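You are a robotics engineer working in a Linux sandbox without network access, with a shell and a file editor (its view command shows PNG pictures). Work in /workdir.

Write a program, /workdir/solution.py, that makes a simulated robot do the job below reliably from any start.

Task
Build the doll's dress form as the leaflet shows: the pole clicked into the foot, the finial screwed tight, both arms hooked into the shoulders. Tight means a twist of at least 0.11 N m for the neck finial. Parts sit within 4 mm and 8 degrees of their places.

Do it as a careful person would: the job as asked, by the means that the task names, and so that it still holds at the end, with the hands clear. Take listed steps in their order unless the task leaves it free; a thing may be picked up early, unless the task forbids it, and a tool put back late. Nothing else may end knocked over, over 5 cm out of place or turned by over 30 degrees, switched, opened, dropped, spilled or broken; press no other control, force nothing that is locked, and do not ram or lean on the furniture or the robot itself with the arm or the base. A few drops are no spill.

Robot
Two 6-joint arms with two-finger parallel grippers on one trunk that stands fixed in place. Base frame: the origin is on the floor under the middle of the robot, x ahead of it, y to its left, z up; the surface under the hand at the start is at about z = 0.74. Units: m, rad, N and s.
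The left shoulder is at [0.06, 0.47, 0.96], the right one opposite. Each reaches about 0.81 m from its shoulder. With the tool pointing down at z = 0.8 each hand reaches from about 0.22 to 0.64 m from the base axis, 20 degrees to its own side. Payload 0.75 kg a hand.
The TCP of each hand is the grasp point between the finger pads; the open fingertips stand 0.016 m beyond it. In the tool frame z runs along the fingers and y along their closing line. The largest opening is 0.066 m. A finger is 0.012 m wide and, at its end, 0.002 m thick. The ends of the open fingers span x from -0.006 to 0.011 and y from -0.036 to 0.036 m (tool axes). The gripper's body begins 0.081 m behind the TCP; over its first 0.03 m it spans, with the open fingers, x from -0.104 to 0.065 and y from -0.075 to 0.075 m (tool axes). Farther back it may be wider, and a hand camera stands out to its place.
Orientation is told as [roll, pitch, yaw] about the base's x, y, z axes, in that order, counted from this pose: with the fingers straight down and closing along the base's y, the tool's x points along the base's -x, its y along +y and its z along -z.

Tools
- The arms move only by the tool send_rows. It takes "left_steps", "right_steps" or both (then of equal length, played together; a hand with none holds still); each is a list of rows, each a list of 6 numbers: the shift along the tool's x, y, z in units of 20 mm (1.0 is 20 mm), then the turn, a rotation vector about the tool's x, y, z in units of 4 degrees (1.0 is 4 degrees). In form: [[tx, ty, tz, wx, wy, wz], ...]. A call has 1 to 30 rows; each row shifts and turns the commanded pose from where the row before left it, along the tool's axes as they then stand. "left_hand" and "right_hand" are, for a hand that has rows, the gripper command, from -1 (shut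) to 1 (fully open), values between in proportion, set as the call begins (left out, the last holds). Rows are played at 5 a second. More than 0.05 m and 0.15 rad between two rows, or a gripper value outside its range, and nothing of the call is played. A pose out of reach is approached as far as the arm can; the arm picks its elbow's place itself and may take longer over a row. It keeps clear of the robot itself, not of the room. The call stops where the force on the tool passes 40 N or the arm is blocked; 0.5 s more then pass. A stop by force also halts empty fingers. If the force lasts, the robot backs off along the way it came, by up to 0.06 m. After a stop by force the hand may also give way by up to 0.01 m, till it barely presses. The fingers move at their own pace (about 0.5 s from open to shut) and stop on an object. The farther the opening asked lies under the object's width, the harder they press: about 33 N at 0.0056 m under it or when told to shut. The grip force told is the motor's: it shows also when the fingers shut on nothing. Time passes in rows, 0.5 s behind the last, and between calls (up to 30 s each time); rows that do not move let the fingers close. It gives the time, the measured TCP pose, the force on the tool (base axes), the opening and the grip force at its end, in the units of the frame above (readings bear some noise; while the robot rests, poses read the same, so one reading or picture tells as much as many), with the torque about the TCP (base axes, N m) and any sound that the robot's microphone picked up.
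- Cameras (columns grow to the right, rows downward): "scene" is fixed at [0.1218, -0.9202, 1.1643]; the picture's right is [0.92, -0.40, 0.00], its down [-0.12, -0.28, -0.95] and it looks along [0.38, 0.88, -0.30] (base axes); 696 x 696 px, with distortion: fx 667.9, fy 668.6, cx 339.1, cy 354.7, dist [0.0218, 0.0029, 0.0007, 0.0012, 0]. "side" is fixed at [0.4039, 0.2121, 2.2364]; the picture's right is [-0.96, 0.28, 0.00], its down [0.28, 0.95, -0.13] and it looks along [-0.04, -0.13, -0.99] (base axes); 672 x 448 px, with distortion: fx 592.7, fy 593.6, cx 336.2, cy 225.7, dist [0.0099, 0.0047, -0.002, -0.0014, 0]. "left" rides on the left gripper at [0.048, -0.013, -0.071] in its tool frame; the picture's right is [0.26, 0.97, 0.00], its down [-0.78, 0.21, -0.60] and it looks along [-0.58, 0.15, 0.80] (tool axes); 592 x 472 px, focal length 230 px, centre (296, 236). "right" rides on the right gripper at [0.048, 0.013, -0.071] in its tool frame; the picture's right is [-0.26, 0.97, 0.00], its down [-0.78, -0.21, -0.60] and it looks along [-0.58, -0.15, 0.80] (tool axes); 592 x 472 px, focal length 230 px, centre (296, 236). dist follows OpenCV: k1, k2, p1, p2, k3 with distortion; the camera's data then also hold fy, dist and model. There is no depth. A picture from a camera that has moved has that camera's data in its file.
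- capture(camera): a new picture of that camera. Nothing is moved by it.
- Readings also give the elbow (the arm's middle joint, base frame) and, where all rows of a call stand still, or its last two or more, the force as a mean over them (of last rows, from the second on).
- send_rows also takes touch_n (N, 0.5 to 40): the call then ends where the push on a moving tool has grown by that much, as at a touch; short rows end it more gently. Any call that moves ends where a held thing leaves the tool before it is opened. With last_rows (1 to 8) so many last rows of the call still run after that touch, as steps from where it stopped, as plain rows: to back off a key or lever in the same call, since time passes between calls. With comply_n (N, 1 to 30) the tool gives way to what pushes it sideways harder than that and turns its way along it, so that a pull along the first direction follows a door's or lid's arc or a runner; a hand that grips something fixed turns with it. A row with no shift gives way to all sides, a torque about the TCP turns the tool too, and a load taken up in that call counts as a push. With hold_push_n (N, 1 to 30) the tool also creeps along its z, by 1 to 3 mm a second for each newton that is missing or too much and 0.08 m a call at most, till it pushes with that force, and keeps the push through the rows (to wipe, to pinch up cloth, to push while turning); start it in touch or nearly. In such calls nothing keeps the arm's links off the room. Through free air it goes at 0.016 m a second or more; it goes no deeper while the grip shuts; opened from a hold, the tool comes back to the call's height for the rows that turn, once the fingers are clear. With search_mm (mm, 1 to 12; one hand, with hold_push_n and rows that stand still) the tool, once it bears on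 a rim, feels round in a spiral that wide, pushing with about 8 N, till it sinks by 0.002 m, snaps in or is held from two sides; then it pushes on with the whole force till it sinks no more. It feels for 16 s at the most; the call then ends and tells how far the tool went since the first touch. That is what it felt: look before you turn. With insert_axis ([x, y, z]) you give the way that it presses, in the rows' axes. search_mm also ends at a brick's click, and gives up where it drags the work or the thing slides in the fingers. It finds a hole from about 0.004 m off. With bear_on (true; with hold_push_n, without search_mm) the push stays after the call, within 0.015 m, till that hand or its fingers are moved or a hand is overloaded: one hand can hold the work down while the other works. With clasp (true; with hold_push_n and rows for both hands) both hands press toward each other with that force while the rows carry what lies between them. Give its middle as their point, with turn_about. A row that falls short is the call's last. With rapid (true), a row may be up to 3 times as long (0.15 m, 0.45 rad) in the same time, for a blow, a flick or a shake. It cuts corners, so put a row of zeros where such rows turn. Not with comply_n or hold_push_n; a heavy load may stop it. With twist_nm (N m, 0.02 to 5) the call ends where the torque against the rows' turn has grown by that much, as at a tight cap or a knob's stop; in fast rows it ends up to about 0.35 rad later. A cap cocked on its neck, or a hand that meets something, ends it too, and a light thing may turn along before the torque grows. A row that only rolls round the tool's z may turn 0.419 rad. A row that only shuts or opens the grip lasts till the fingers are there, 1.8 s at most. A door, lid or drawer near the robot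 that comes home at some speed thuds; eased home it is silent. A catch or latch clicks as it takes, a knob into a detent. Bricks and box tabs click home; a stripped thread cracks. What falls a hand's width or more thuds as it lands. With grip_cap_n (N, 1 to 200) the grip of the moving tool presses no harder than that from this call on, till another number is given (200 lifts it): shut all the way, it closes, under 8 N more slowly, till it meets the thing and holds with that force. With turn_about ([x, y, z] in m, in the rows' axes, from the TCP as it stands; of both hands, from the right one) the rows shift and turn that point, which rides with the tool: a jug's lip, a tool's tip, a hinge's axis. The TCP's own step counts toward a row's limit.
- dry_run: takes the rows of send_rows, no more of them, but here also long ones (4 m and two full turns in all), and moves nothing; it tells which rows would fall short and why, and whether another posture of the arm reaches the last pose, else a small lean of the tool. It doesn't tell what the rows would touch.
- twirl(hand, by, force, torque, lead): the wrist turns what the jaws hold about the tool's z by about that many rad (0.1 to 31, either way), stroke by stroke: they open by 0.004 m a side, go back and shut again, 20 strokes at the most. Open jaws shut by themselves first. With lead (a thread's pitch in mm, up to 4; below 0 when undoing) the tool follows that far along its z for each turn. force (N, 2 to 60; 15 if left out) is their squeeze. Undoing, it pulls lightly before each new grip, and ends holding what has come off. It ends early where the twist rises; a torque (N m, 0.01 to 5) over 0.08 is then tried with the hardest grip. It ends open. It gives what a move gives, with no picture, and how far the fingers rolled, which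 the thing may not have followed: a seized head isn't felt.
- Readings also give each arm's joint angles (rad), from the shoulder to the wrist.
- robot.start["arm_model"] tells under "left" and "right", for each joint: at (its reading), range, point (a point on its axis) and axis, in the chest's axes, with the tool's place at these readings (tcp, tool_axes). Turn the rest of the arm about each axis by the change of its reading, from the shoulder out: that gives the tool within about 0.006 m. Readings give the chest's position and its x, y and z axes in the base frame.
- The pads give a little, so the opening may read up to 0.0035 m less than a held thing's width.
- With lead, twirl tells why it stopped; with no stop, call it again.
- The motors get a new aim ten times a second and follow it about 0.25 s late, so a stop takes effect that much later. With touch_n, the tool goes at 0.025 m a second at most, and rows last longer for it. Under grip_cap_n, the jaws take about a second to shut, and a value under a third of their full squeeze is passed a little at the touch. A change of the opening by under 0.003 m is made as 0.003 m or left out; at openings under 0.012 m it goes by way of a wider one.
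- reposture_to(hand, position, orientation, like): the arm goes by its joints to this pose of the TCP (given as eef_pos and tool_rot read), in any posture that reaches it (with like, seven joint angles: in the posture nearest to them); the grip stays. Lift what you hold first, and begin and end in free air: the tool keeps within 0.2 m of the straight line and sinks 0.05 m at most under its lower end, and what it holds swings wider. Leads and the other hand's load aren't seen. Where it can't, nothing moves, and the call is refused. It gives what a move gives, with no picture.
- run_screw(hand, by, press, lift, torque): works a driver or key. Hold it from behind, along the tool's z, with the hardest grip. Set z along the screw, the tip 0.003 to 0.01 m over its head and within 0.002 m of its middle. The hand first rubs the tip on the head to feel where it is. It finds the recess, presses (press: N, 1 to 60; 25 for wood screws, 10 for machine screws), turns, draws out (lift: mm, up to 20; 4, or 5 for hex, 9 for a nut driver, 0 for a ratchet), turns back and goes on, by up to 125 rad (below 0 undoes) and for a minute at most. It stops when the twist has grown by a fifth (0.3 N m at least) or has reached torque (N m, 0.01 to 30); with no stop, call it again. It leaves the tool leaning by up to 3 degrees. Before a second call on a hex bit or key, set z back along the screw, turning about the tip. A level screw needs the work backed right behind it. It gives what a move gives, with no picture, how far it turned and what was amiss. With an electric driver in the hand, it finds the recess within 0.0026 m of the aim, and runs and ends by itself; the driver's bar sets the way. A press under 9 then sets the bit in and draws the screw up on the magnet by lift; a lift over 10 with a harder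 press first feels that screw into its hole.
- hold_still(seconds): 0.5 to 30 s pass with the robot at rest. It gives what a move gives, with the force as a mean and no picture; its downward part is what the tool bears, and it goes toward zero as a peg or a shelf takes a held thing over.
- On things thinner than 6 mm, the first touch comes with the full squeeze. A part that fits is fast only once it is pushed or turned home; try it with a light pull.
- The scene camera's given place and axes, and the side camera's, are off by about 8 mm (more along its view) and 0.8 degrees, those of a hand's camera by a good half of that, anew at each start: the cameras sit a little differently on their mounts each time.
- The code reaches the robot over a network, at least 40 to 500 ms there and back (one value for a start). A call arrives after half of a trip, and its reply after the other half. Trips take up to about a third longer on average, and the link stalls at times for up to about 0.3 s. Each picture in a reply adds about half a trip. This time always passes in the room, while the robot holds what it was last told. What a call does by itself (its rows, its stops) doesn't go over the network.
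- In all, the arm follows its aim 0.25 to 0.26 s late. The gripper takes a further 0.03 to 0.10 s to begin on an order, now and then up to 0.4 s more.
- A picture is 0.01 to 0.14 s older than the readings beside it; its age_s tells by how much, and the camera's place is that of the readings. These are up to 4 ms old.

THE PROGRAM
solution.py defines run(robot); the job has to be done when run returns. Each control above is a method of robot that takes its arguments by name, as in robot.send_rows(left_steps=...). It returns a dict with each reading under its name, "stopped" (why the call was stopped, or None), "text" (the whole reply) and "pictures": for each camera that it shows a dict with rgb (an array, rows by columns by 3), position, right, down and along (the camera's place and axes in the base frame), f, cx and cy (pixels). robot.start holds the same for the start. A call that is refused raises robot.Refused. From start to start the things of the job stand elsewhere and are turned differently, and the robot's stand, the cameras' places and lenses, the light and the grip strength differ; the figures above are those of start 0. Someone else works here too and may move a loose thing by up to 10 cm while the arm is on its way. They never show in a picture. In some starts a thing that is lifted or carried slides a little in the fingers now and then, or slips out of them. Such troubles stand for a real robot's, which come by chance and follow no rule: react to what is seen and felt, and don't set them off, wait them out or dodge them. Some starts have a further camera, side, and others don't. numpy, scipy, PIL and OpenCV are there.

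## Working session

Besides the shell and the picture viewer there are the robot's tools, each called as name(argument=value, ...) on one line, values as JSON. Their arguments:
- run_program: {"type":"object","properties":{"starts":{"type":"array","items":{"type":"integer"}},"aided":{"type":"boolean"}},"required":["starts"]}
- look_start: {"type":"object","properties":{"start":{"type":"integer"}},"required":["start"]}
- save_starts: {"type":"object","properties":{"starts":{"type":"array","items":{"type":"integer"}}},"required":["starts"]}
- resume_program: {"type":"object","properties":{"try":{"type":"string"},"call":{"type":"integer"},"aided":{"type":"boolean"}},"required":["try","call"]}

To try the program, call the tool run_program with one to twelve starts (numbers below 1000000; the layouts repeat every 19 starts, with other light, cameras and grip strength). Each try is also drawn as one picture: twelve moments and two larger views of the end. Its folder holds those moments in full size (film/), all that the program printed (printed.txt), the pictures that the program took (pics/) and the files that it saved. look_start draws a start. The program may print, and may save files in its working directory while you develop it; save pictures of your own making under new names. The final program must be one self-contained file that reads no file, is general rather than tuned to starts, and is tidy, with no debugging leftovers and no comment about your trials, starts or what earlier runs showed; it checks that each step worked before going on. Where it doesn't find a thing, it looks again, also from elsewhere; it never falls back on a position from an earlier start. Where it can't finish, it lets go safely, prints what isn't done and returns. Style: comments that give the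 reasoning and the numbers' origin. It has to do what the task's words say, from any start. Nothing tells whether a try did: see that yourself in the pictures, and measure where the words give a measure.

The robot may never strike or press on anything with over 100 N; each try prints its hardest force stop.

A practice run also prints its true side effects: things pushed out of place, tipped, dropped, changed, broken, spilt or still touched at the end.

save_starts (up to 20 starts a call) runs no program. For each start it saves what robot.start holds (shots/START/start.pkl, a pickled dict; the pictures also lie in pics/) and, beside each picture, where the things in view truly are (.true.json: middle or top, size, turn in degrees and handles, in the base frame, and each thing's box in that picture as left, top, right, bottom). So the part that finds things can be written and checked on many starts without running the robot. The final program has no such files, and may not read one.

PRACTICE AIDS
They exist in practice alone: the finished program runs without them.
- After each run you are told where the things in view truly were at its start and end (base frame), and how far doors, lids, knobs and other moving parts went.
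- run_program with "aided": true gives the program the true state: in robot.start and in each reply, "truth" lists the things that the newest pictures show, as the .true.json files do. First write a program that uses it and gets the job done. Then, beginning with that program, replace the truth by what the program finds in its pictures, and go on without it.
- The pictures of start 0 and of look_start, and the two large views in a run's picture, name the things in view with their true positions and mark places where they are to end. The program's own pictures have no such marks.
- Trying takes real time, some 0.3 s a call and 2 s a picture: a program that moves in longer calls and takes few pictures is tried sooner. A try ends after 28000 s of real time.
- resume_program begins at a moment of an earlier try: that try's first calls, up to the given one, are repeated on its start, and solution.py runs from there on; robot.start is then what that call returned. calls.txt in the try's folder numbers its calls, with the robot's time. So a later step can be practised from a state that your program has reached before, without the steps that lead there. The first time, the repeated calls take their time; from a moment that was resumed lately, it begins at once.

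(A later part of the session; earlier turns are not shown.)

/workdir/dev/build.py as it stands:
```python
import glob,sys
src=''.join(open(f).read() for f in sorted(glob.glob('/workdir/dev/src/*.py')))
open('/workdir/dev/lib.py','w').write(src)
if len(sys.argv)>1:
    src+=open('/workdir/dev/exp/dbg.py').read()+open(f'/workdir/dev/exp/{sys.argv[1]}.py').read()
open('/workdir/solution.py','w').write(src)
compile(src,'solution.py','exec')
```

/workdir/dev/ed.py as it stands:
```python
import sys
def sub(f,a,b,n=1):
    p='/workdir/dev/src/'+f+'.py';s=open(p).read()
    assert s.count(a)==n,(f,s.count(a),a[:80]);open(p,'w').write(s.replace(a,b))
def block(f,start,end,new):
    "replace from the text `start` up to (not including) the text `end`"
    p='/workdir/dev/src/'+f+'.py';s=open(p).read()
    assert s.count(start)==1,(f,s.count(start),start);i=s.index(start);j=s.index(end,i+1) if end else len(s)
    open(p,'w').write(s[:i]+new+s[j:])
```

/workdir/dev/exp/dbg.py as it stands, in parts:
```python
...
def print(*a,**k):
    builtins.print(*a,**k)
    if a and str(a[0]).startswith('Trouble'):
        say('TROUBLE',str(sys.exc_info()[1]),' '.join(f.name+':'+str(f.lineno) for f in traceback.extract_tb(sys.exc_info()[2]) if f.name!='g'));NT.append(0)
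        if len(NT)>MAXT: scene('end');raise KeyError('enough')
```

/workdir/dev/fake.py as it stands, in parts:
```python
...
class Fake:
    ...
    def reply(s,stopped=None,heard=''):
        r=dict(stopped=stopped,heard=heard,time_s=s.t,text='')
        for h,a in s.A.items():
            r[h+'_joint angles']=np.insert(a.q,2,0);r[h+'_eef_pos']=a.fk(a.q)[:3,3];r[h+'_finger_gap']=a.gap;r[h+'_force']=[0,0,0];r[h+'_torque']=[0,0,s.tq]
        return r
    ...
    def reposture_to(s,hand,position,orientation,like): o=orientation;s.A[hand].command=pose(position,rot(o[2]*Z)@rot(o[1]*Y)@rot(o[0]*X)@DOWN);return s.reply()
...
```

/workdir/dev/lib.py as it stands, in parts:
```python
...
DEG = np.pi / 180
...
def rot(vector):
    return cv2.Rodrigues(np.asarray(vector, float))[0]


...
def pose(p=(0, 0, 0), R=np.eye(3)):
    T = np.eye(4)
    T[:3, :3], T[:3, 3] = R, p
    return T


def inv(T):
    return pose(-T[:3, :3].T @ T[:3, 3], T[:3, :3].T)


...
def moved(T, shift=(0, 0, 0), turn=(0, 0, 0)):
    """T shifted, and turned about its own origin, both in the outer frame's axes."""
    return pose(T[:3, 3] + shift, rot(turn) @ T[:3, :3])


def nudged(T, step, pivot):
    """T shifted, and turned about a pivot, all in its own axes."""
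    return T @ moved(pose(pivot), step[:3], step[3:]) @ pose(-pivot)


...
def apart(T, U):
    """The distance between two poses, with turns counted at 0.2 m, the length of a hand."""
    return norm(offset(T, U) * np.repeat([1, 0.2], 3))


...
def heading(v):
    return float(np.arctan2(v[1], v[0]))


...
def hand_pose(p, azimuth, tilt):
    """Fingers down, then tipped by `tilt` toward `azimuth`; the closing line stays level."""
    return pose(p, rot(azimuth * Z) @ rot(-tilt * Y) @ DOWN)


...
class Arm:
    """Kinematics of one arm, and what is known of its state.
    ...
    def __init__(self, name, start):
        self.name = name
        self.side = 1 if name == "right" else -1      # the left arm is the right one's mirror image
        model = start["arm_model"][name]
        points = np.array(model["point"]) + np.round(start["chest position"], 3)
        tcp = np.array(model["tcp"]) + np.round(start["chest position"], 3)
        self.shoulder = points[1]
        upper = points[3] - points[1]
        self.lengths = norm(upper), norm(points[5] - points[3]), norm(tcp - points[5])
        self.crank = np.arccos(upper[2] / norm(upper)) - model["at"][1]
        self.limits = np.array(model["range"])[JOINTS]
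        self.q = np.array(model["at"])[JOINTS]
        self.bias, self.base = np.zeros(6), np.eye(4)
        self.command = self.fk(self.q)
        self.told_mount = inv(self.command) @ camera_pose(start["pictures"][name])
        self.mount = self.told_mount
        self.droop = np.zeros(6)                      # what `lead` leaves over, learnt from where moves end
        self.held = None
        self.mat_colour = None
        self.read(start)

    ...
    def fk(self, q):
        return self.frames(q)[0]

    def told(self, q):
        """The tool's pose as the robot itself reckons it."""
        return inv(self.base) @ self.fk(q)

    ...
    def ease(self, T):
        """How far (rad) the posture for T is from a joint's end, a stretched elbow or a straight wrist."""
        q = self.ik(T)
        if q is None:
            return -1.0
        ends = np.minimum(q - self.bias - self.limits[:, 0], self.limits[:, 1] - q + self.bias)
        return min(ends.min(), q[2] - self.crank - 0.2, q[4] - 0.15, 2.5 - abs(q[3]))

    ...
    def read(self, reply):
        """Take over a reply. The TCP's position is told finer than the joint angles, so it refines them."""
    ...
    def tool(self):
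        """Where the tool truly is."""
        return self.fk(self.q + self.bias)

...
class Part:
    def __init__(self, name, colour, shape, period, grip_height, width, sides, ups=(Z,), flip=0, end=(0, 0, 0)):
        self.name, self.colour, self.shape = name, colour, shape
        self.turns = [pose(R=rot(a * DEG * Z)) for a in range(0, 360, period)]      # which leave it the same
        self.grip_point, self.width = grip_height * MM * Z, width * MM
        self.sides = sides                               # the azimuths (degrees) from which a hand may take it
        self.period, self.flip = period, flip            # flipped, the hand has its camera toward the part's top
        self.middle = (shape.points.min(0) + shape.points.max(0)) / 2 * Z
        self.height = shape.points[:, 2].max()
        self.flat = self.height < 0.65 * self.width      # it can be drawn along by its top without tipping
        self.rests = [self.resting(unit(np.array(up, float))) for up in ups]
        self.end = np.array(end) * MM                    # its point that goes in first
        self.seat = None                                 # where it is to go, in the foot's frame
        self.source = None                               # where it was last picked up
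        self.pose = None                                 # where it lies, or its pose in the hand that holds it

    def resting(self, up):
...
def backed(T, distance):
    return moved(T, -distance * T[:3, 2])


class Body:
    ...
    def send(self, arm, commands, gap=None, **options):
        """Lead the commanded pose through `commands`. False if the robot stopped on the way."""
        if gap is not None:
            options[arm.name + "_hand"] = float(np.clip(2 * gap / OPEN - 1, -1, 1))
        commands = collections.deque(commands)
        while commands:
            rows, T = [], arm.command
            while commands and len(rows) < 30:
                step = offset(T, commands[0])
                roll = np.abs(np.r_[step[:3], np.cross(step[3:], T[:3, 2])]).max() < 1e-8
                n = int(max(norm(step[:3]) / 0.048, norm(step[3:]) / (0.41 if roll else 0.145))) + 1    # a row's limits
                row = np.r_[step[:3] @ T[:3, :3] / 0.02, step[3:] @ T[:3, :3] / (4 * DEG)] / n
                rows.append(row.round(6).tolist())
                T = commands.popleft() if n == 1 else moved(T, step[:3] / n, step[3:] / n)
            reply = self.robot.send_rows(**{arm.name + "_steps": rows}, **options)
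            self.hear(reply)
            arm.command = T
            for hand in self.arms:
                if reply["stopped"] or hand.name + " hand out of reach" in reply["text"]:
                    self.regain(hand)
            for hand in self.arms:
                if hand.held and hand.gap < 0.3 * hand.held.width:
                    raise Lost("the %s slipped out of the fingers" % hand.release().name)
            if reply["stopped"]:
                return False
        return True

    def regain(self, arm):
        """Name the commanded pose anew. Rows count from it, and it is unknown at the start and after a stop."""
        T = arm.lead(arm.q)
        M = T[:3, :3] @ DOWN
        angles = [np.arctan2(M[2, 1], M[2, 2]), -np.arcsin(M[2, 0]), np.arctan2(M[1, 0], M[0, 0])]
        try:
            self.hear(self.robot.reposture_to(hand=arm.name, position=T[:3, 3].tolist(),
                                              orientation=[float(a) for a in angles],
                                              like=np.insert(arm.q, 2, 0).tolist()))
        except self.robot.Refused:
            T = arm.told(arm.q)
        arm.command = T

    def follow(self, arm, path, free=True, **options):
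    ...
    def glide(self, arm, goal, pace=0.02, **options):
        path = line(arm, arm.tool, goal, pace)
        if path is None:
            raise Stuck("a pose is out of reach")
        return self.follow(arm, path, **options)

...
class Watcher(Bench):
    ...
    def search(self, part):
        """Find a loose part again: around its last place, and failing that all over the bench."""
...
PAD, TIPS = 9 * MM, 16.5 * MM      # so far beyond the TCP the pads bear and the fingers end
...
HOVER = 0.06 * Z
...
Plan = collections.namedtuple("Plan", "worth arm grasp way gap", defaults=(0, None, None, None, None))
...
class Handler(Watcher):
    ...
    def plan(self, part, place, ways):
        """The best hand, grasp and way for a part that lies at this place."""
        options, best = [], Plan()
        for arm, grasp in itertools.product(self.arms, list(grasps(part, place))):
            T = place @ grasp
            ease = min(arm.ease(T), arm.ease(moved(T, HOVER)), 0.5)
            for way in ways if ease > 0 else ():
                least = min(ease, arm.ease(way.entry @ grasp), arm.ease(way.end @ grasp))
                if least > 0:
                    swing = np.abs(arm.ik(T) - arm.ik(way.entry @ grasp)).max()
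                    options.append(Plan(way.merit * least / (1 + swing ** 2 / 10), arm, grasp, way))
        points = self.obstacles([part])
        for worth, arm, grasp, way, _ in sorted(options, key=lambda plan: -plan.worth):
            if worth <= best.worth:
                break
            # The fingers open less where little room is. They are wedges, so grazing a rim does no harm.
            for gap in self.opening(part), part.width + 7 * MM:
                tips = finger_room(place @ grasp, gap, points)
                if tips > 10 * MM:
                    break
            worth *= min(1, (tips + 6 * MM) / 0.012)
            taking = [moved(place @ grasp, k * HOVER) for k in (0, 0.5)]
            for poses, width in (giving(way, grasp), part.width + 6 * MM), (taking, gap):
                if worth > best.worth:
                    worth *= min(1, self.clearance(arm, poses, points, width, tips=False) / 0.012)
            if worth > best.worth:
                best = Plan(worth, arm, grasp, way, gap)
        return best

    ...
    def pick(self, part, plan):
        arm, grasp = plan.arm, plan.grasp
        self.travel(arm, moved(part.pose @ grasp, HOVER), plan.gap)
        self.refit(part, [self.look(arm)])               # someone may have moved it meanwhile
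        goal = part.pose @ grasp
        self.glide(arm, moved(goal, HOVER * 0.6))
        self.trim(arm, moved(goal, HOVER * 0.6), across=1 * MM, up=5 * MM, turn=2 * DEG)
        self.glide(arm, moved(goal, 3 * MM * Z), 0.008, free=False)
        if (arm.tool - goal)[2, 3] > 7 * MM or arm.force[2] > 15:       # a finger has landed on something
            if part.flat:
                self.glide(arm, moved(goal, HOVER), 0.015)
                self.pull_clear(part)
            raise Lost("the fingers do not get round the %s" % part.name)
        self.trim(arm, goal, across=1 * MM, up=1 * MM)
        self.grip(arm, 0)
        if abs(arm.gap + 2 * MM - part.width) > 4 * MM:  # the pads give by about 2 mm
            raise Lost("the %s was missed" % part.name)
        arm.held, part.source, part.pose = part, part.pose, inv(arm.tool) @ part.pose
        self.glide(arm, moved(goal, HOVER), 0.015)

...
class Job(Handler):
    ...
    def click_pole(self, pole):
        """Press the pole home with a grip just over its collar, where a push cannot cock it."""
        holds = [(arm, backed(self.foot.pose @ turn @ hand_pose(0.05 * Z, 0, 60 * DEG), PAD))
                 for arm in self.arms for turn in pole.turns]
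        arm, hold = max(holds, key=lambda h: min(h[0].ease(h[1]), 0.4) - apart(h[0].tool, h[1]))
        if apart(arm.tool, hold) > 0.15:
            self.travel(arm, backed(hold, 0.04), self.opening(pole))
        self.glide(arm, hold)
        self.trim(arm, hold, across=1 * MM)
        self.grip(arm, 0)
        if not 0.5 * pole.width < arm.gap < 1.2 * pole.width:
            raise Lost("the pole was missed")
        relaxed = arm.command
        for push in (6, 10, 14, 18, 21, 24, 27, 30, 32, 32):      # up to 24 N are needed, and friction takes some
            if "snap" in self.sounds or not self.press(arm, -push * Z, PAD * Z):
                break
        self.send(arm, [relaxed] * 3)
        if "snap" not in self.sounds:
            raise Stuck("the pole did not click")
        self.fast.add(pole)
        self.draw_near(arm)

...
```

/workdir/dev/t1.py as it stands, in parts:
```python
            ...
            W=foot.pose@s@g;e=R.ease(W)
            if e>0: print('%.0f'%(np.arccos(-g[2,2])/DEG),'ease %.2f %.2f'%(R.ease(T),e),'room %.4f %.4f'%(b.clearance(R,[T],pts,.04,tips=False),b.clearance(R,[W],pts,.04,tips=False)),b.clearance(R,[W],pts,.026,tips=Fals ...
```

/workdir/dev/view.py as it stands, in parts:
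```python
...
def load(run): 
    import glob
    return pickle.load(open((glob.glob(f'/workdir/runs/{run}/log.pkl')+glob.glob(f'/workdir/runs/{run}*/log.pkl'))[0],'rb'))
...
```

```bash
cd /workdir/dev; cat > /tmp/a.py <<'E'
exec(open('/workdir/dev/lib.py').read())
import pickle
np.set_printoptions(precision=4,suppress=True,linewidth=200)
L=pickle.load(open('/workdir/runs/046_start106/log.pkl','rb'))
a=Arm('left',L['start']);x=L['x'][:17];print(x*1e3,L['x'][17:34]*1e3)
a.bias=x[:6];a.base=nudged(np.eye(4),np.r_[x[12:],0],a.shoulder)
a.q=np.array([0.817,0.368,2.115,-0.346,0.916,2.524]);print(a.tool[:3,3],a.told(a.q)[:3,3],np.arccos(-a.tool[2,2])/DEG,heading(a.tool[:3,2])/DEG)
print(a.limits)
for m in L['moves']:
    if 86<m['n']<112: print(m['n'],m['arm'],m['q'].round(3),'e',(m['e']*1e3).round(1),'droop',(m['droop']*1e3).round(1))
E
python3 /tmp/a.py; sed -n 40,94p /workdir/runs/045_start106/calls.txt | awk '{printf "%s:%s:%s ",$1,$2,$4}'; echo;  sed -n 1,27p /workdir/runs/046_start106/dbg.txt | cut -c1-200
```

```text
[-16.1162   2.8933   1.0745  54.6206  -8.3358  60.2152  -0.1039  -1.9     -5.2398  -0.6228  -2.9976  -0.2361  -0.1517   4.4776  -2.8307  -1.4902  -7.809 ] [ -19.7897   -1.0137    1.3734   70.4502  -12.7544 -118.2767    1.8135   -2.2021   -6.3582    1.2127    3.0551   -0.5796    0.1517   -4.4774   -0.7853    5.47      0.204 ]
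[0.3039 0.2888 0.7901] [0.307  0.2854 0.7939] 18.50003098534931 87.46600821606572
[[-3.0543  3.0543]
 [-1.8151  1.2217]
 [ 0.0349  3.1067]
 [-3.0543  3.0543]
 [-1.8326  2.1991]
 [-3.0543  3.0543]]
89 left [ 0.88   0.347  1.994 -0.398  1.245  2.555] e [-1.  -1.1  0.6 -0.3  5.4 -5.7] droop [ 1.7  0.4  0.6  4.3  2.4 -4.9]
91 left [ 0.88   0.405  2.007 -0.408  1.175  2.576] e [-0.9 -0.1 -0.6 -2.3  6.1 -4.4] droop [ 0.6  0.5  1.1  2.8  1.  -2.4]
92 left [ 0.88   0.491  2.011 -0.424  1.097  2.616] e [-0.9  0.9  0.1  3.5  5.6  0.7] droop [0.5 0.5 0.4 1.3 1.6 0.2]
93 left [ 0.88   0.499  2.011 -0.426  1.087  2.621] e [-0.5  0.4 -0.2  0.9  3.2  1. ] droop [0.5 0.5 0.4 1.3 1.6 0.2]
95 left [ 0.88   0.349  1.996 -0.4    1.24   2.555] e [-0.7 -0.1 -1.2 -1.   3.8 -2. ] droop [0.5 0.3 0.3 0.5 1.1 0.9]
96 right [ 0.626 -0.24   2.121 -0.129  1.023  0.311] e [-0.   0.4  0.7 -4.2  2.3  1.3] droop [-1.3 -0.7  5.3  2.5  0.5 -2.9]
97 left [-0.183  0.445  1.846 -0.733  0.934  1.848] e [ 0.6 -0.9  0.5  0.1  3.  -4.2] droop [ 0.4 -0.3 -0.2 -0.3  1.8  1.6]
99 left [-0.185  0.575  1.861 -0.815  0.826  1.97 ] e [-0.5 -0.7  0.1 -2.6  1.7 -1.4] droop [-0.4 -0.3  0.6 -0.6  0.6  2.9]
100 left [-0.185  0.586  1.856 -0.824  0.822  1.981] e [ 1.  -0.   1.1  0.9 -1.1 -0.8] droop [-0.5  0.2 -0.  -1.6  0.6  3.8]
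102 left [-0.185  0.442  1.841 -0.737  0.937  1.854] e [ 0.4 -0.7  1.3 -3.3 -3.9  3.4] droop [-0.5  0.2 -0.  -1.6  0.6  3.8]
103 left [-0.023  0.588  1.859 -1.164  1.164  2.306] e [ 0.7  0.5  0.7  1.8 -1.5 -0.9] droop [-0.4  1.2  0.3 -3.3  0.2  3.8]
105 left [-0.02   0.647  1.852 -1.185  1.136  2.356] e [ 1.6 -0.3  0.5 -2.2 -1.6 -3.6] droop [-0.1  1.2  0.7 -2.3  0.   3.5]
106 left [-0.021  0.647  1.857 -1.187  1.136  2.36 ] e [ 0.2 -0.1 -0.1 -0.4 -0.1 -2.4] droop [-0.3  1.3  1.7 -2.3  0.7  4.4]
107 left [-0.021  0.738  1.836 -1.222  1.11   2.436] e [ 0.7  0.5  0.   3.2 -3.1 -1.5] droop [-0.2  1.2  1.3 -2.   1.2  4. ]
108 left [-0.022  0.742  1.836 -1.22   1.105  2.438] e [ 0.2  0.1  0.7 -1.4 -2.6 -0.4] droop [-0.2  1.2  1.3 -2.   1.2  4. ]
110 left [-0.021  0.585  1.866 -1.162  1.157  2.306] e [-0.4 -0.6 -1.  -4.5 -0.4 -2.6] droop [-0.2  1.9  0.7 -1.7  1.7  3.5]
40:99.2:send_rows 41:99.3:capture 42:101.6:send_rows 43:101.8:capture 44:102.1:capture 45:109.1:send_rows 46:111.3:send_rows 47:111.5:capture 48:113.2:send_rows 49:114.7:send_rows 50:116.3:send_rows 51:117.8:send_rows 52:119.7:send_rows 53:121.1:send_rows 54:122.6:send_rows 55:123.9:send_rows 56:126.6:send_rows 57:128.2:send_rows 58:129.8:send_rows 59:130.9:send_rows 60:132.0:send_rows 61:133.1:send_rows 62:134.2:send_rows 63:135.3:send_rows 64:136.4:send_rows 65:137.7:send_rows 66:144.1:send_rows 67:147.9:send_rows 68:149.9:send_rows 69:151.3:send_rows 70:152.6:send_rows 71:154.5:send_rows 72:154.9:capture 73:161.8:send_rows 74:162.0:capture 75:163.9:send_rows 76:166.1:send_rows 77:167.7:send_rows 78:169.1:send_rows 79:171.1:send_rows 80:176.6:send_rows 81:180.5:send_rows 82:180.7:capture 83:182.8:send_rows 84:183.0:capture 85:183.3:capture 86:185.1:send_rows 87:186.9:send_rows 88:188.9:send_rows 89:194.3:send_rows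 90:196.1:send_rows 91:198.4:send_rows 92:198.6:capture 93:198.8:capture 94:206.0:send_rows 
[28 50] survey missing [] 28
[28 50] == stand_pole pole
[28 50] plan right w 0.10 tilt 80 az 179 90 drop 0
[36 85] picked gap 9.2 from 30
[46 111] compare [-0.6  0.5 24.1] r[-0.1 -0.3 -0.3] sup [97. 92. 90. 76. 66. 57.] F [ 3.1  3.5 -2.4]
[47 113] trim True [ 0.1  0.1 22.4] r[ 0.1 -0.1 -0.4]
[51 119] CK stand_pole_pole
[51 119] done [0.43, 0.11, 0.879] y-1 t0 | foot [0.43, 0.11, 0.754] y-90 t0 [431.4 109.  739. ] r[ 0.  0. 90.]
[51 119] == click_pole pole
[54 124] press -6.0 [0.2 6.5 3.6] 
[55 125] press -10.0 [ 1.7 -5.4  7. ] 
[56 126] press -14.0 [-1.3  6.3 11.5] 
[57 128] press -18.0 [ 0.1 -4.7 15.8] 
[58 129] heard: snap
[58 129] press -21.0 [ 2.1 -1.2 18.3] snap
[65 146] left hand out of reach, approached as far as the arm can: row 4 (row 4: the arm would meet the robot's body; short by 0.005 m and 0.0 rad)
[67 147] CK click_pole_pole
[67 147] done [0.341, 0.082, 0.878] y2 t0 | foot [0.341, 0.082, 0.754] y-89 t0 [343.9  82.1 739.4] r[-0.  0. 90.]
[67 147] == thread sleeve
[67 147] plan right w 0.26 tilt 60 az 46 105 drop 0
[74 162] picked gap 27.5 from 48
[80 173] compare [  2.2  -0.3 242.1] r[ 0.7  0.7 -0.1] sup [86. 83. 78. 95. 86. 60.] F [-9.2 -7.8 -4. ]
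[81 176] trim True [  0.6  -0.4 239.8] r[-0.1 -0.   0.1]
[84 185] leave [-0.5  0.   1.1] r[ 0.2  0.3 -0.4] F [-11.7 -12.1   3.9]
[88 189] seated sleeve True 0.92 [ 1.   0.3  1.5 -0.7 -5.1  1.6]
[88 189] CK thread_sleeve
[88 189] done [0.341, 0.082, 0.797] y-177 t0 | foot [0.341, 0.082, 0.754] y-89 t0 [342.9  80.  738.8] r[ 0.  0. 90.]
```

```bash
cd /workdir; cat > solution.py <<'E'
def run(robot):
    s=robot.start
    print(s['text'])
    q=s['left_joint angles']
    for dz in (0.008,0.0):
        p=list(s['left_eef_pos']);p[2]+=dz
        try: print(robot.reposture_to(hand='left',position=p,orientation=list(s['left_tool_rot']),like=list(q))['text'][:300])
        except robot.Refused as e: print('REFUSED',dz,e)
E
```

```text
(no output)
```

resume_program(try="045_start106", call=71)

```text
start 106: the program ran to its end; ended at 155 s after 2 calls; force stops 0; side effects: none; picture: runs/048_start106/film.png
truly, at the start (base frame, m): dress form foot middle [0.43, 0.11, 0.754], turned -90.0 degrees; pole sleeve middle [0.529, -0.322, 0.765], turned 122.0 degrees; hip block middle [0.3, 0.295, 0.768], turned -90.0 degrees; waist disc middle [0.285, 0.412, 0.749], turned -107.0 degrees; waist block middle [0.4, 0.295, 0.759], turned -90.0 degrees; waist disc middle [0.396, 0.468, 0.749], turned -2.0 degrees; chest block middle [0.5, 0.295, 0.763], turned -90.0 degrees; shoulder block middle [0.5, 0.43, 0.755], turned -90.0 degrees; neck block middle [0.579, -0.186, 0.752], turned 144.0 degrees; padded arm middle [0.365, -0.123, 0.753], turned -90.0 degrees; padded arm middle [0.365, -0.208, 0.753], turned -90.0 degrees; square pole middle [0.402, -0.04, 0.762], turned -90.0 degrees; neck finial middle [0.5, -0.1, 0.761], turned -90.0 degrees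; form fittings tray middle [0.4, -0.14, 0.748], turned -90.0 degrees; form block tray middle [0.4, 0.36, 0.746], turned -90.0 degrees; leaflet middle [0.733, -0.126, 0.873], turned -86.0 degrees
truly, at the end (base frame, m): dress form foot middle [0.344, 0.08, 0.754], turned -87.0 degrees; pole sleeve middle [0.529, -0.322, 0.765], turned 122.0 degrees; hip block middle [0.3, 0.295, 0.768], turned -90.0 degrees; waist disc middle [0.285, 0.412, 0.749], turned -107.0 degrees; waist block middle [0.4, 0.295, 0.759], turned -90.0 degrees; waist disc middle [0.396, 0.468, 0.749], turned -2.0 degrees; chest block middle [0.5, 0.295, 0.763], turned -90.0 degrees; shoulder block middle [0.5, 0.43, 0.755], turned -90.0 degrees; neck block middle [0.579, -0.186, 0.752], turned 144.0 degrees; padded arm middle [0.365, -0.123, 0.753], turned -90.0 degrees; padded arm middle [0.365, -0.208, 0.753], turned -90.0 degrees; square pole middle [0.344, 0.08, 0.878], turned 4.0 degrees; neck finial middle [0.5, -0.1, 0.761], turned -90.0 degrees; form fittings tray middle [0.4, -0.14, 0.748], turned -90.0 degrees; form block tray middle [0.4, 0.36, 0.746], turned -90.0 degrees; bobbin case middle [0.35, -0.52, 0.747], turned -90.0 degrees
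time_s: 154.5
left_eef_pos: [0.283, 0.0635, 0.8294]
left_tool_rot: [0.136, -1.072, -0.185]
left_force: [1.7, -11.6, -10.1]
left_torque: [-0.13, 0.24, -0.27]
left_finger_gap: 0.0401
left_grip_force: 0.1
left_joint angles: [1.454, 0.635, 0.0, 1.871, -1.37, 1.094, 2.346]
left_elbow: [0.086, 0.2451, 1.166]
left hand out of reach, approached as far as the arm can: row 6 (row 6: the arm would meet the robot's body; short by 0.005 m and 0.0 rad)
right_eef_pos: [0.3303, -0.3018, 0.9807]
right_tool_rot: [-0.047, -0.264, 0.374]
right_force: [4.8, 3.4, -0.7]
right_torque: [0.02, 0.08, -0.05]
right_finger_gap: 0.0299
right_grip_force: 0.1
right_joint angles: [0.625, -0.248, 0.0, 2.129, -0.129, 1.019, 0.312]
right_elbow: [0.0471, -0.4789, 1.265]
left joints allow a turn about the tool's z of: [0.175, -0.698]
chest position: [-0.0, -0.0001, 0.96]
chest axes: [[1.0, 0.0, 0.0], [0.0, 1.0, 0.0], [0.0, 0.0, 1.0]]
REFUSED 0.008 it found no way there; nothing moved
REFUSED 0.0 it found no way there; nothing moved
```

```bash
cd /workdir/runs; grep -n "TROUBLE" -B6 -A6 046_start106/dbg.txt | cut -c1-200; for s in 108 102 107; do echo $s; grep -n reposture 045_start$s/calls.txt | tr '\n' ';'; echo; done; grep -h "out of reach" 0[34]*/dbg.txt | cut -c1-220 | sed -E 's/^\[[0-9 ]+\] //' | sed -E 's/[0-9.]+/N/g' | sort | uniq -c
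```

```text
56-[171 354] done [0.341, 0.082, 0.891] y-88 t0 | foot [0.341, 0.082, 0.754] y-89 t0 [341.8  83.5 740.1] r[-0.  0. 90.]
57-[171 354] == thread upper disc
58-[171 354] plan left w 0.15 tilt 0 az -114 -114 drop 12
59-[183 376] picked gap 44.5 from 53
60-[185 384] STOPPED stopped in row 12 (left hand): the held thing left the tool; the commanded pose is now the measured one
61-[185 384] heard: thud
62:[187 386] TROUBLE the upper disc slipped out of the fingers build:1796 thread:1586 fetch:1475 travel:1087 follow:1833 follow:948 send:921
63-[195 402] seated waist True 0.92 [-0.2 -0.3  0.2 -5.  -6.   3.6]
64-[195 402] seated upper disc False 0.22 [ -0.   -0.1   0.1 -15.4   4.2  12.9]
65-[202 417] search upper disc [449.3 160.4 740.7] r[  0.  -0. 129.] [0.341, 0.082, 0.872] y-88 t0 [0.447, 0.16, 0.744] y-51 t0
66-[202 417] == thread upper disc
67-[202 417] plan left w 0.29 tilt 10 az -51 -92 drop 12
68-[213 437] picked gap 44.5 from 66
108
1:1 0.9 s reposture_to;2:2 1.8 s reposture_to;130:130 275.2 s reposture_to;131:131 276.2 s reposture_to;448:448 852.5 s reposture_to;449:449 853.5 s reposture_to;
102
1:1 0.9 s reposture_to;2:2 1.8 s reposture_to;
107
1:1 1.0 s reposture_to;2:2 2.0 s reposture_to;
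      7 left hand out of reach, approached as far as the arm can: row N (row N: the arm would meet the robot's body; short by N m and N rad)
```

View /workdir/runs/045_start108/film.png

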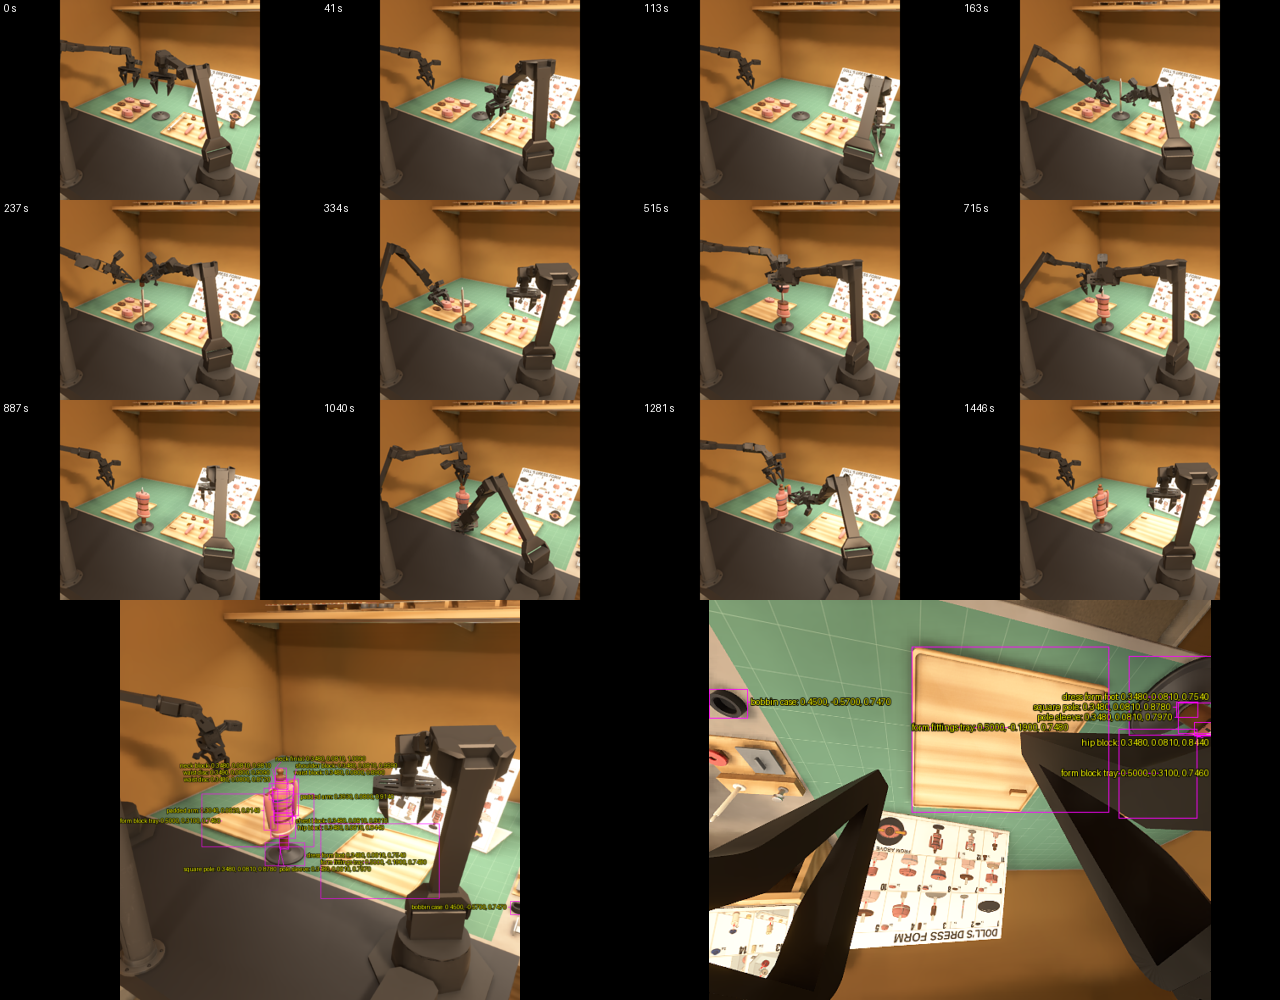

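```bash
cd /workdir/runs/045_start108; sed -n 120,131p calls.txt | tr '\n' ';'; echo; sed -n 436,449p calls.txt | tr '\n' ';'; echo; cd /workdir/dev;  cat > /tmp/a.py <<'E'
import pickle,sys,numpy as np
for r,lo,hi in (('046_start106',171,187),):
    L=pickle.load(open(f'/workdir/runs/{r}/log.pkl','rb'))
    print(r)
    for i in range(lo,hi):
        k,a,rep=L['calls'][i]
        if k=='capture': print(i+1,k);continue
        print(i+1,k,{x:(len(y) if x.endswith('steps') else y) for x,y in a.items() if x not in('position','orientation','like')},rep.get('left_eef_pos'),rep.get('left_tool_rot'),rep.get('left_finger_gap'),rep.get('left_grip_force'),rep.get('left_force'),rep.get('heard'),rep['stopped'])
E
PYTHONPATH=. python3 /tmp/a.py; ls /workdir/runs | grep -cE "^0(2[89]|3|4)"
```

```text
120 259.5 s send_rows;121 259.7 s capture;122 261.6 s send_rows;123 263.1 s send_rows;124 264.6 s send_rows;125 267.2 s send_rows;126 268.7 s send_rows;127 270.2 s send_rows;128 272.0 s send_rows;129 274.3 s send_rows;130 275.2 s reposture_to;131 276.2 s reposture_to;
436 829.5 s capture;437 836.2 s send_rows;438 836.5 s capture;439 838.4 s send_rows;440 840.7 s send_rows;441 842.2 s send_rows;442 843.7 s send_rows;443 845.2 s send_rows;444 846.7 s send_rows;445 848.2 s send_rows;446 849.5 s send_rows;447 851.6 s send_rows;448 852.5 s reposture_to;449 853.5 s reposture_to;
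046_start106
172 send_rows {'left_steps': 23, 'left_hand': 0.5999999999999999} [0.3939, 0.4673, 0.8251] [0.04, 0.023, -0.161] 0.053 0.2 [-2.2, 0.8, -0.7] None None
173 capture
174 send_rows {'left_steps': 5} [0.3954, 0.4657, 0.8001] [0.031, 0.019, -0.156] 0.053 0.0 [0.9, 0.4, 0.6] None None
175 send_rows {'left_steps': 4} [0.3964, 0.4665, 0.8005] [0.035, 0.018, -0.162] 0.053 0.0 [-3.9, 0.7, -2.2] None None
176 send_rows {'left_steps': 8} [0.3964, 0.4658, 0.7677] [0.033, 0.016, -0.161] 0.053 0.8 [-3.9, -0.4, 3.9] None None
177 send_rows {'left_steps': 4} [0.3969, 0.4658, 0.7675] [0.033, 0.014, -0.159] 0.053 0.8 [-11.9, 0.8, 9.7] None None
178 send_rows {'left_steps': 4} [0.3969, 0.4658, 0.7677] [0.033, 0.014, -0.155] 0.053 0.1 [-11.7, 1.1, 12.8] None None
179 send_rows {'left_steps': 4} [0.3972, 0.4658, 0.7676] [0.031, 0.012, -0.154] 0.053 0.0 [-13.3, -0.2, 16.3] None None
180 send_rows {'left_steps': 4} [0.3974, 0.4658, 0.7676] [0.031, 0.01, -0.154] 0.053 0.1 [-2.6, 0.0, 17.9] None None
181 send_rows {'left_steps': 4} [0.3976, 0.4659, 0.7675] [0.031, 0.01, -0.154] 0.053 0.4 [-5.0, 0.8, 17.0] None None
182 send_rows {'left_steps': 2, 'grip_cap_n': 200, 'left_hand': -1.0} [0.3991, 0.4661, 0.7671] [0.031, 0.004, -0.168] 0.0445 33.2 [-10.4, 0.8, 11.1] None None
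183 send_rows {'left_steps': 7} [0.3989, 0.4659, 0.8215] [0.038, 0.014, -0.166] 0.0445 33.1 [-0.2, 0.9, -4.8] None None
184 send_rows {'right_steps': 17} [0.3992, 0.4657, 0.822] [0.04, 0.014, -0.166] 0.0445 33.0 [3.7, 0.9, -4.8] None None
185 send_rows {'left_steps': 27} [0.4738, 0.2208, 0.9832] [0.038, 0.023, -1.002] 0.0 26.0 [8.0, -5.0, 4.7] thud stopped in row 12 (left hand): the held thing left the tool; the commanded pose is now the measured one
186 reposture_to {'hand': 'left'} [0.4739, 0.2208, 0.9832] [0.039, 0.023, -1.0] 0.0 25.6 [-10.6, 6.6, -5.5] None None
187 reposture_to {'hand': 'right'} [0.4741, 0.2208, 0.9834] [0.04, 0.021, -1.0] 0.0 25.8 [-9.9, 5.8, -3.8] None None
73
```

```bash
cd /workdir/runs; grep -H -B2 -A1 "out of reach" 0[234]*/dbg.txt | cut -c1-200 | grep -v "^--" | head -60
```

```text
034_start18/dbg.txt-[61 122] heard: snap
034_start18/dbg.txt-[61 122] press -24.0 [ 1.5  5.7 21.7] snap
034_start18/dbg.txt:[65 135] left hand out of reach, approached as far as the arm can: row 1 (row 1: the arm would meet the robot's body; short by 0.004 m and 0.0 rad)
034_start18/dbg.txt-[69 140] CK click_pole_pole
034_start19/dbg.txt-[59 118] heard: snap
034_start19/dbg.txt-[59 118] press -24.0 [ 2.6  1.8 20.3] snap
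034_start19/dbg.txt:[66 135] left hand out of reach, approached as far as the arm can: row 7 (row 7: the arm would meet the robot's body; short by 0.005 m and 0.0 rad)
034_start19/dbg.txt-[67 135] CK click_pole_pole
034_start29/dbg.txt-[57 116] heard: snap
034_start29/dbg.txt-[57 116] press -21.0 [ 0.  -6.6 15.3] snap
034_start29/dbg.txt:[60 125] left hand out of reach, approached as far as the arm can: row 7 (row 7: the arm would meet the robot's body; short by 0.005 m and 0.0 rad)
034_start29/dbg.txt:[61 126] left hand out of reach, approached as far as the arm can: row 2 (row 2: the arm would meet the robot's body; short by 0.006 m and 0.0 rad)
034_start29/dbg.txt-[65 130] CK click_pole_pole
036_start49/dbg.txt-[61 131] heard: snap
036_start49/dbg.txt-[61 131] press -21.0 [-3.4  2.9 19.3] snap
036_start49/dbg.txt:[68 148] left hand out of reach, approached as far as the arm can: row 4 (row 4: the arm would meet the robot's body; short by 0.004 m and 0.0 rad)
036_start49/dbg.txt-[70 149] CK click_pole_pole
044_start56/dbg.txt-[58 120] heard: snap
044_start56/dbg.txt-[58 120] press -24.0 [ 4.1 -6.  19.9] snap
044_start56/dbg.txt:[65 138] left hand out of reach, approached as far as the arm can: row 3 (row 3: the arm would meet the robot's body; short by 0.008 m and 0.0 rad)
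044_start56/dbg.txt-[67 139] CK click_pole_pole
046_start106/dbg.txt-[58 129] heard: snap
046_start106/dbg.txt-[58 129] press -21.0 [ 2.1 -1.2 18.3] snap
046_start106/dbg.txt:[65 146] left hand out of reach, approached as far as the arm can: row 4 (row 4: the arm would meet the robot's body; short by 0.005 m and 0.0 rad)
046_start106/dbg.txt-[67 147] CK click_pole_pole
```

```bash
cd /workdir/dev; cat > /tmp/a.py <<'E'
import pickle,glob,re,numpy as np
from lib import *
for d in sorted(glob.glob('/workdir/runs/0[34]*')):
    if d[-12:]<'034' and d.split('/')[-1]<'034': continue
    try: t=open(d+'/dbg.txt').read()
    except: continue
    m=re.search(r'\[(\d+) \d+\] press -6',t)
    if not m: continue
    L=pickle.load(open(d+'/log.pkl','rb'));n=int(m.group(1))
    k,a,r=L['calls'][n-1];h='left' if 'left_steps' in a else 'right'
    arm=Arm(h,L['start']);arm.read(r);T=arm.told(arm.q)
    f=re.search(r'CK click_pole_pole\n.*?\[(.*?)\] y',t.replace('] done','done')) 
    p=re.findall(r'plan (\w+) w (\S+) tilt (\d+) az (\S+) (\S+)',t)[0]
    print(d.split('/')[-1],h,T[:3,3].round(2),'az %.0f'%(heading(T[:3,2])/DEG),'ease %.2f'%arm.ease(T),p,'OOR' if 'out of reach' in t else '')
E
PYTHONPATH=. python3 /tmp/a.py
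```

```text
Traceback (most recent call last):
  File "/tmp/a.py", line 2, in <module>
    from lib import *
  File "/workdir/dev/lib.py", line 8, in <module>
    import cv2
ModuleNotFoundError: No module named 'cv2'
```

```bash
cd /workdir/dev; PYTHONPATH=.:$PYTHONPATH python3 /tmp/a.py
```

```text
032_start6 left [0.42 0.01 0.79] az -90 ease 0.39 ('right', '0.28', '70', '178', '1') 
033_start9 left [0.48 0.02 0.8 ] az -88 ease 0.30 ('right', '0.22', '75', '176', '0') 
034_start18 left [0.42 0.06 0.79] az -1 ease 0.41 ('right', '0.18', '80', '178', '90') OOR
034_start19 left [0.42 0.07 0.79] az 2 ease 0.41 ('right', '0.18', '80', '-179', '90') OOR
034_start20 left [0.42 0.01 0.79] az -91 ease 0.39 ('right', '0.29', '70', '177', '-0') 
034_start21 left [0.49 0.02 0.8 ] az -88 ease 0.30 ('right', '0.22', '75', '174', '-0') 
034_start22 left [0.43 0.01 0.79] az -92 ease 0.37 ('right', '0.29', '70', '175', '1') 
034_start24 left [0.43 0.02 0.79] az -91 ease 0.38 ('right', '0.29', '70', '175', '-0') 
034_start26 left [0.39 0.02 0.8 ] az -88 ease 0.47 ('right', '0.35', '65', '178', '-1') 
034_start29 left [0.37 0.1  0.8 ] az -2 ease 0.52 ('right', '0.17', '80', '-179', '90') OOR
035_start23 left [0.45 0.03 0.8 ] az -86 ease 0.40 ('right', '0.29', '70', '178', '0') 
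035_start24 left [0.43 0.02 0.79] az -90 ease 0.38 ('right', '0.29', '70', '174', '-0') 
035_start25 left [0.42 0.01 0.79] az -90 ease 0.39 ('right', '0.28', '70', '179', '1') 
035_start26 left [0.39 0.02 0.8 ] az -89 ease 0.47 ('right', '0.35', '65', '178', '-1') 
035_start27 left [0.42 0.11 0.79] az 1 ease 0.49 ('right', '0.11', '80', '-173', '90') 
035_start30 left [0.42 0.11 0.79] az -95 ease 0.47 ('right', '0.10', '85', '-169', '90') 
035_start32 left [0.52 0.05 0.8 ] az -2 ease 0.29 ('right', '0.11', '70', '-169', '89') 
035_start34 left [0.54 0.02 0.79] az -90 ease 0.12 ('right', '0.13', '80', '165', '-0') 
036_start38 left [0.42 0.06 0.79] az 1 ease 0.41 ('right', '0.18', '80', '178', '90') 
036_start39 left [0.42 0.01 0.79] az -91 ease 0.39 ('right', '0.30', '70', '176', '0') 
036_start40 left [0.48 0.02 0.8 ] az -89 ease 0.30 ('right', '0.22', '75', '176', '-0') 
036_start41 left [0.42 0.01 0.8 ] az -92 ease 0.38 ('right', '0.28', '70', '175', '1') 
036_start45 left [0.39 0.02 0.8 ] az -88 ease 0.47 ('right', '0.35', '65', '176', '0') 
036_start47 left [0.48 0.02 0.8 ] az -88 ease 0.31 ('right', '0.22', '75', '176', '-0') 
036_start48 left [0.37 0.11 0.79] az -94 ease 0.46 ('right', '0.17', '80', '179', '89') 
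036_start49 left [0.42 0.09 0.8 ] az -2 ease 0.49 ('right', '0.11', '80', '179', '90') OOR
043_start50 left [0.43 0.02 0.79] az -89 ease 0.39 ('right', '0.30', '70', '173', '-0') 
043_start51 left [0.52 0.06 0.8 ] az -1 ease 0.29 ('right', '0.12', '60', '-154', '90') 
043_start52 left [0.44 0.02 0.8 ] az -86 ease 0.41 ('right', '0.30', '70', '176', '2') 
043_start53 left [0.53 0.02 0.8 ] az -89 ease 0.16 ('right', '0.13', '80', '174', '0') 
043_start55 left [0.43 0.02 0.79] az -89 ease 0.40 ('right', '0.29', '70', '178', '1') 
044_start54 left [0.45 0.03 0.81] az -86 ease 0.40 ('right', '0.29', '70', '173', '-0') 
044_start56 left [0.42 0.05 0.79] az -1 ease 0.41 ('right', '0.18', '80', '180', '90') OOR
044_start61 left [0.45 0.03 0.8 ] az -86 ease 0.40 ('right', '0.29', '70', '173', '-0') 
044_start62 left [0.43 0.02 0.79] az -89 ease 0.39 ('right', '0.30', '70', '175', '1') 
044_start63 left [0.42 0.01 0.79] az -90 ease 0.39 ('right', '0.28', '70', '176', '0') 
044_start65 left [0.42 0.11 0.79] az 1 ease 0.49 ('right', '0.12', '80', '180', '90') 
046_start106 left [0.42 0.09 0.8 ] az -2 ease 0.49 ('right', '0.10', '80', '179', '90') OOR
```

```bash
cd /workdir/dev; cat > /tmp/e.py <<'E'
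from ed import *
sub('g_move','''            for hand in self.arms:
                if reply["stopped"] or hand.name + " hand out of reach" in reply["text"]:
                    self.regain(hand)
''','''            for hand in self.arms:
                if reply["stopped"] or hand.name + " hand out of reach" in reply["text"] or hand is arm and arm.astray:
                    self.regain(hand)
''')
sub('g_move','''                                              like=np.insert(arm.q, 2, 0).tolist()))
        except self.robot.Refused:
            T = arm.told(arm.q)
        arm.command = T
''','''                                              like=np.insert(arm.q, 2, 0).tolist()))
            arm.command, arm.astray = T, False
        except self.robot.Refused:                       # too close to the trunk; the next move tries again
            arm.command, arm.astray = arm.told(arm.q), True
''')
sub('b_arm','''        self.command = self.fk(self.q)
''','''        self.command, self.astray = self.fk(self.q), True      # the commanded pose, and whether that is a guess
''')
sub('k_job','''        """Press the pole home with a grip just over its collar, where a push cannot cock it."""
        holds = [(arm, backed(self.foot.pose @ turn @ hand_pose(0.05 * Z, 0, 60 * DEG), PAD))
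                 for arm in self.arms for turn in pole.turns]
        arm, hold = max(holds, key=lambda h: min(h[0].ease(h[1]), 0.4) - apart(h[0].tool, h[1]))
''','''        """Press the pole home with a grip just over its collar, where a push cannot cock it.

        The hand comes from its own side. From behind it would meet the trunk as it draws the foot near.
        """
        holds = [(arm, backed(self.foot.pose @ hand_pose(0.05 * Z, azimuth, 60 * DEG), PAD))
                 for arm, azimuth in ((self.left, np.pi), (self.right, 0))]
        arm, hold = max(holds, key=lambda h: h[0].ease(h[1]))
''')
sub('j_hand','''                    options.append(Plan(way.merit * least / (1 + swing ** 2 / 10), arm, grasp, way))
''','''                    options.append(Plan(trust * way.merit * least / (1 + swing ** 2 / 10), arm, grasp, way))
''')
sub('j_hand','''            for way in ways if ease > 0 else ():
''','''            trust = 0.4 ** sum(hand is arm and apart(T, missed) < 0.04 for hand, missed in part.misses)
            for way in ways if ease > 0 else ():
''')
sub('j_hand','''        goal = part.pose @ grasp
        self.glide(arm, moved(goal, HOVER * 0.6))
''','''        goal = part.pose @ grasp
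        part.misses.append((arm, goal))                  # till the fingers have it
        self.glide(arm, moved(goal, HOVER * 0.6))
''')
sub('j_hand','''        arm.held, part.source, part.pose = part, part.pose, inv(arm.tool) @ part.pose
''','''        part.misses.pop()
        arm.held, part.source, part.pose = part, part.pose, inv(arm.tool) @ part.pose
''')
sub('e_parts','''        self.source = None                               # where it was last picked up
''','''        self.source = None                               # where it was last picked up
        self.misses = []                                 # the hands and poses that have failed to take it
''')
E
PYTHONPATH=. python3 /tmp/e.py; python3 build.py; cat > /tmp/a.py <<'E'
from lib import *
import pickle
L=pickle.load(open('/workdir/runs/046_start106/log.pkl','rb'))
A=[Arm(n,L['start']) for n in('left','right')]
for x in (.38,.43,.48,.53,.58):
  for y in (-.05,.01,.06,.11,.16):
    F=pose((x,y,.74),rot(np.pi/2*Z))
    print(x,y,['%.2f'%a.ease(backed(F@hand_pose(.05*Z,az,60*DEG),PAD)) for a,az in zip(A,(np.pi,0))],end=' | ')
  print()
E
PYTHONPATH=.:$PYTHONPATH python3 /tmp/a.py; cat fake.py | head -30
```

```text
0.38 -0.05 ['0.38', '0.51'] | 0.38 0.01 ['0.47', '0.44'] | 0.38 0.06 ['0.52', '0.36'] | 0.38 0.11 ['0.45', '0.27'] | 0.38 0.16 ['0.40', '0.14'] | 
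0.43 -0.05 ['0.29', '0.43'] | 0.43 0.01 ['0.39', '0.36'] | 0.43 0.06 ['0.45', '0.27'] | 0.43 0.11 ['0.49', '0.16'] | 0.43 0.16 ['0.53', '-0.01'] | 
0.48 -0.05 ['0.18', '0.34'] | 0.48 0.01 ['0.29', '0.25'] | 0.48 0.06 ['0.35', '0.15'] | 0.48 0.11 ['0.40', '0.01'] | 0.48 0.16 ['0.44', '-1.00'] | 
0.53 -0.05 ['0.00', '0.22'] | 0.53 0.01 ['0.15', '0.11'] | 0.53 0.06 ['0.23', '-0.03'] | 0.53 0.11 ['0.29', '-1.00'] | 0.53 0.16 ['0.33', '-1.00'] | 
0.58 -0.05 ['-1.00', '0.04'] | 0.58 0.01 ['-0.07', '-0.18'] | 0.58 0.06 ['0.06', '-1.00'] | 0.58 0.11 ['0.14', '-1.00'] | 0.58 0.16 ['0.19', '-1.00'] | 
# ideal robot, perfect vision: checks control flow and planning.  fake.py starts...
import sys,json,os
exec(open('/workdir/dev/lib.py').read());exec(open('/workdir/dev/exp/dbg.py').read())
VERB=os.environ.get('V')
def layout(s):
    T={}
    for c in ['scene','side','left','right']:
        try: d=json.load(open(f'/workdir/shots/{s}/pics/000_{c}.true.json'))
        except: continue
        for t in d['things']: T[(t['name'],tuple(t['centre']))]=t
    return [T[k] for k in sorted(T)]
class Fake:
    class Refused(Exception): pass
    def __init__(s,k):
        s.start=pickle.load(open(f'/workdir/shots/{k}/start.pkl','rb'));s.start['truth']=layout(k)
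        s.A={h:Arm(h,s.start) for h in('left','right')};s.t=0;s.strokes=0;s.b=None;s.tq=0.03
    def reply(s,stopped=None,heard=''):
        r=dict(stopped=stopped,heard=heard,time_s=s.t,text='')
        for h,a in s.A.items():
            r[h+'_joint angles']=np.insert(a.q,2,0);r[h+'_eef_pos']=a.fk(a.q)[:3,3];r[h+'_finger_gap']=a.gap;r[h+'_force']=[0,0,0];r[h+'_torque']=[0,0,s.tq]
        return r
    def send_rows(s,**k):
        stop=None;heard=''
        for h,a in s.A.items():
            rows=k.get(h+'_steps')
            if rows is None: continue
            assert 1<=len(rows)<=30
            for r in np.array(rows):
                assert norm(r[:3])*.02<=.05 and norm(r[3:])*4*DEG<=(.15 if r[:5].any() else .419),r
                T=a.command;a.command=moved(T,T[:3,:3]@r[:3]*.02,T[:3,:3]@r[3:]*4*DEG)
```

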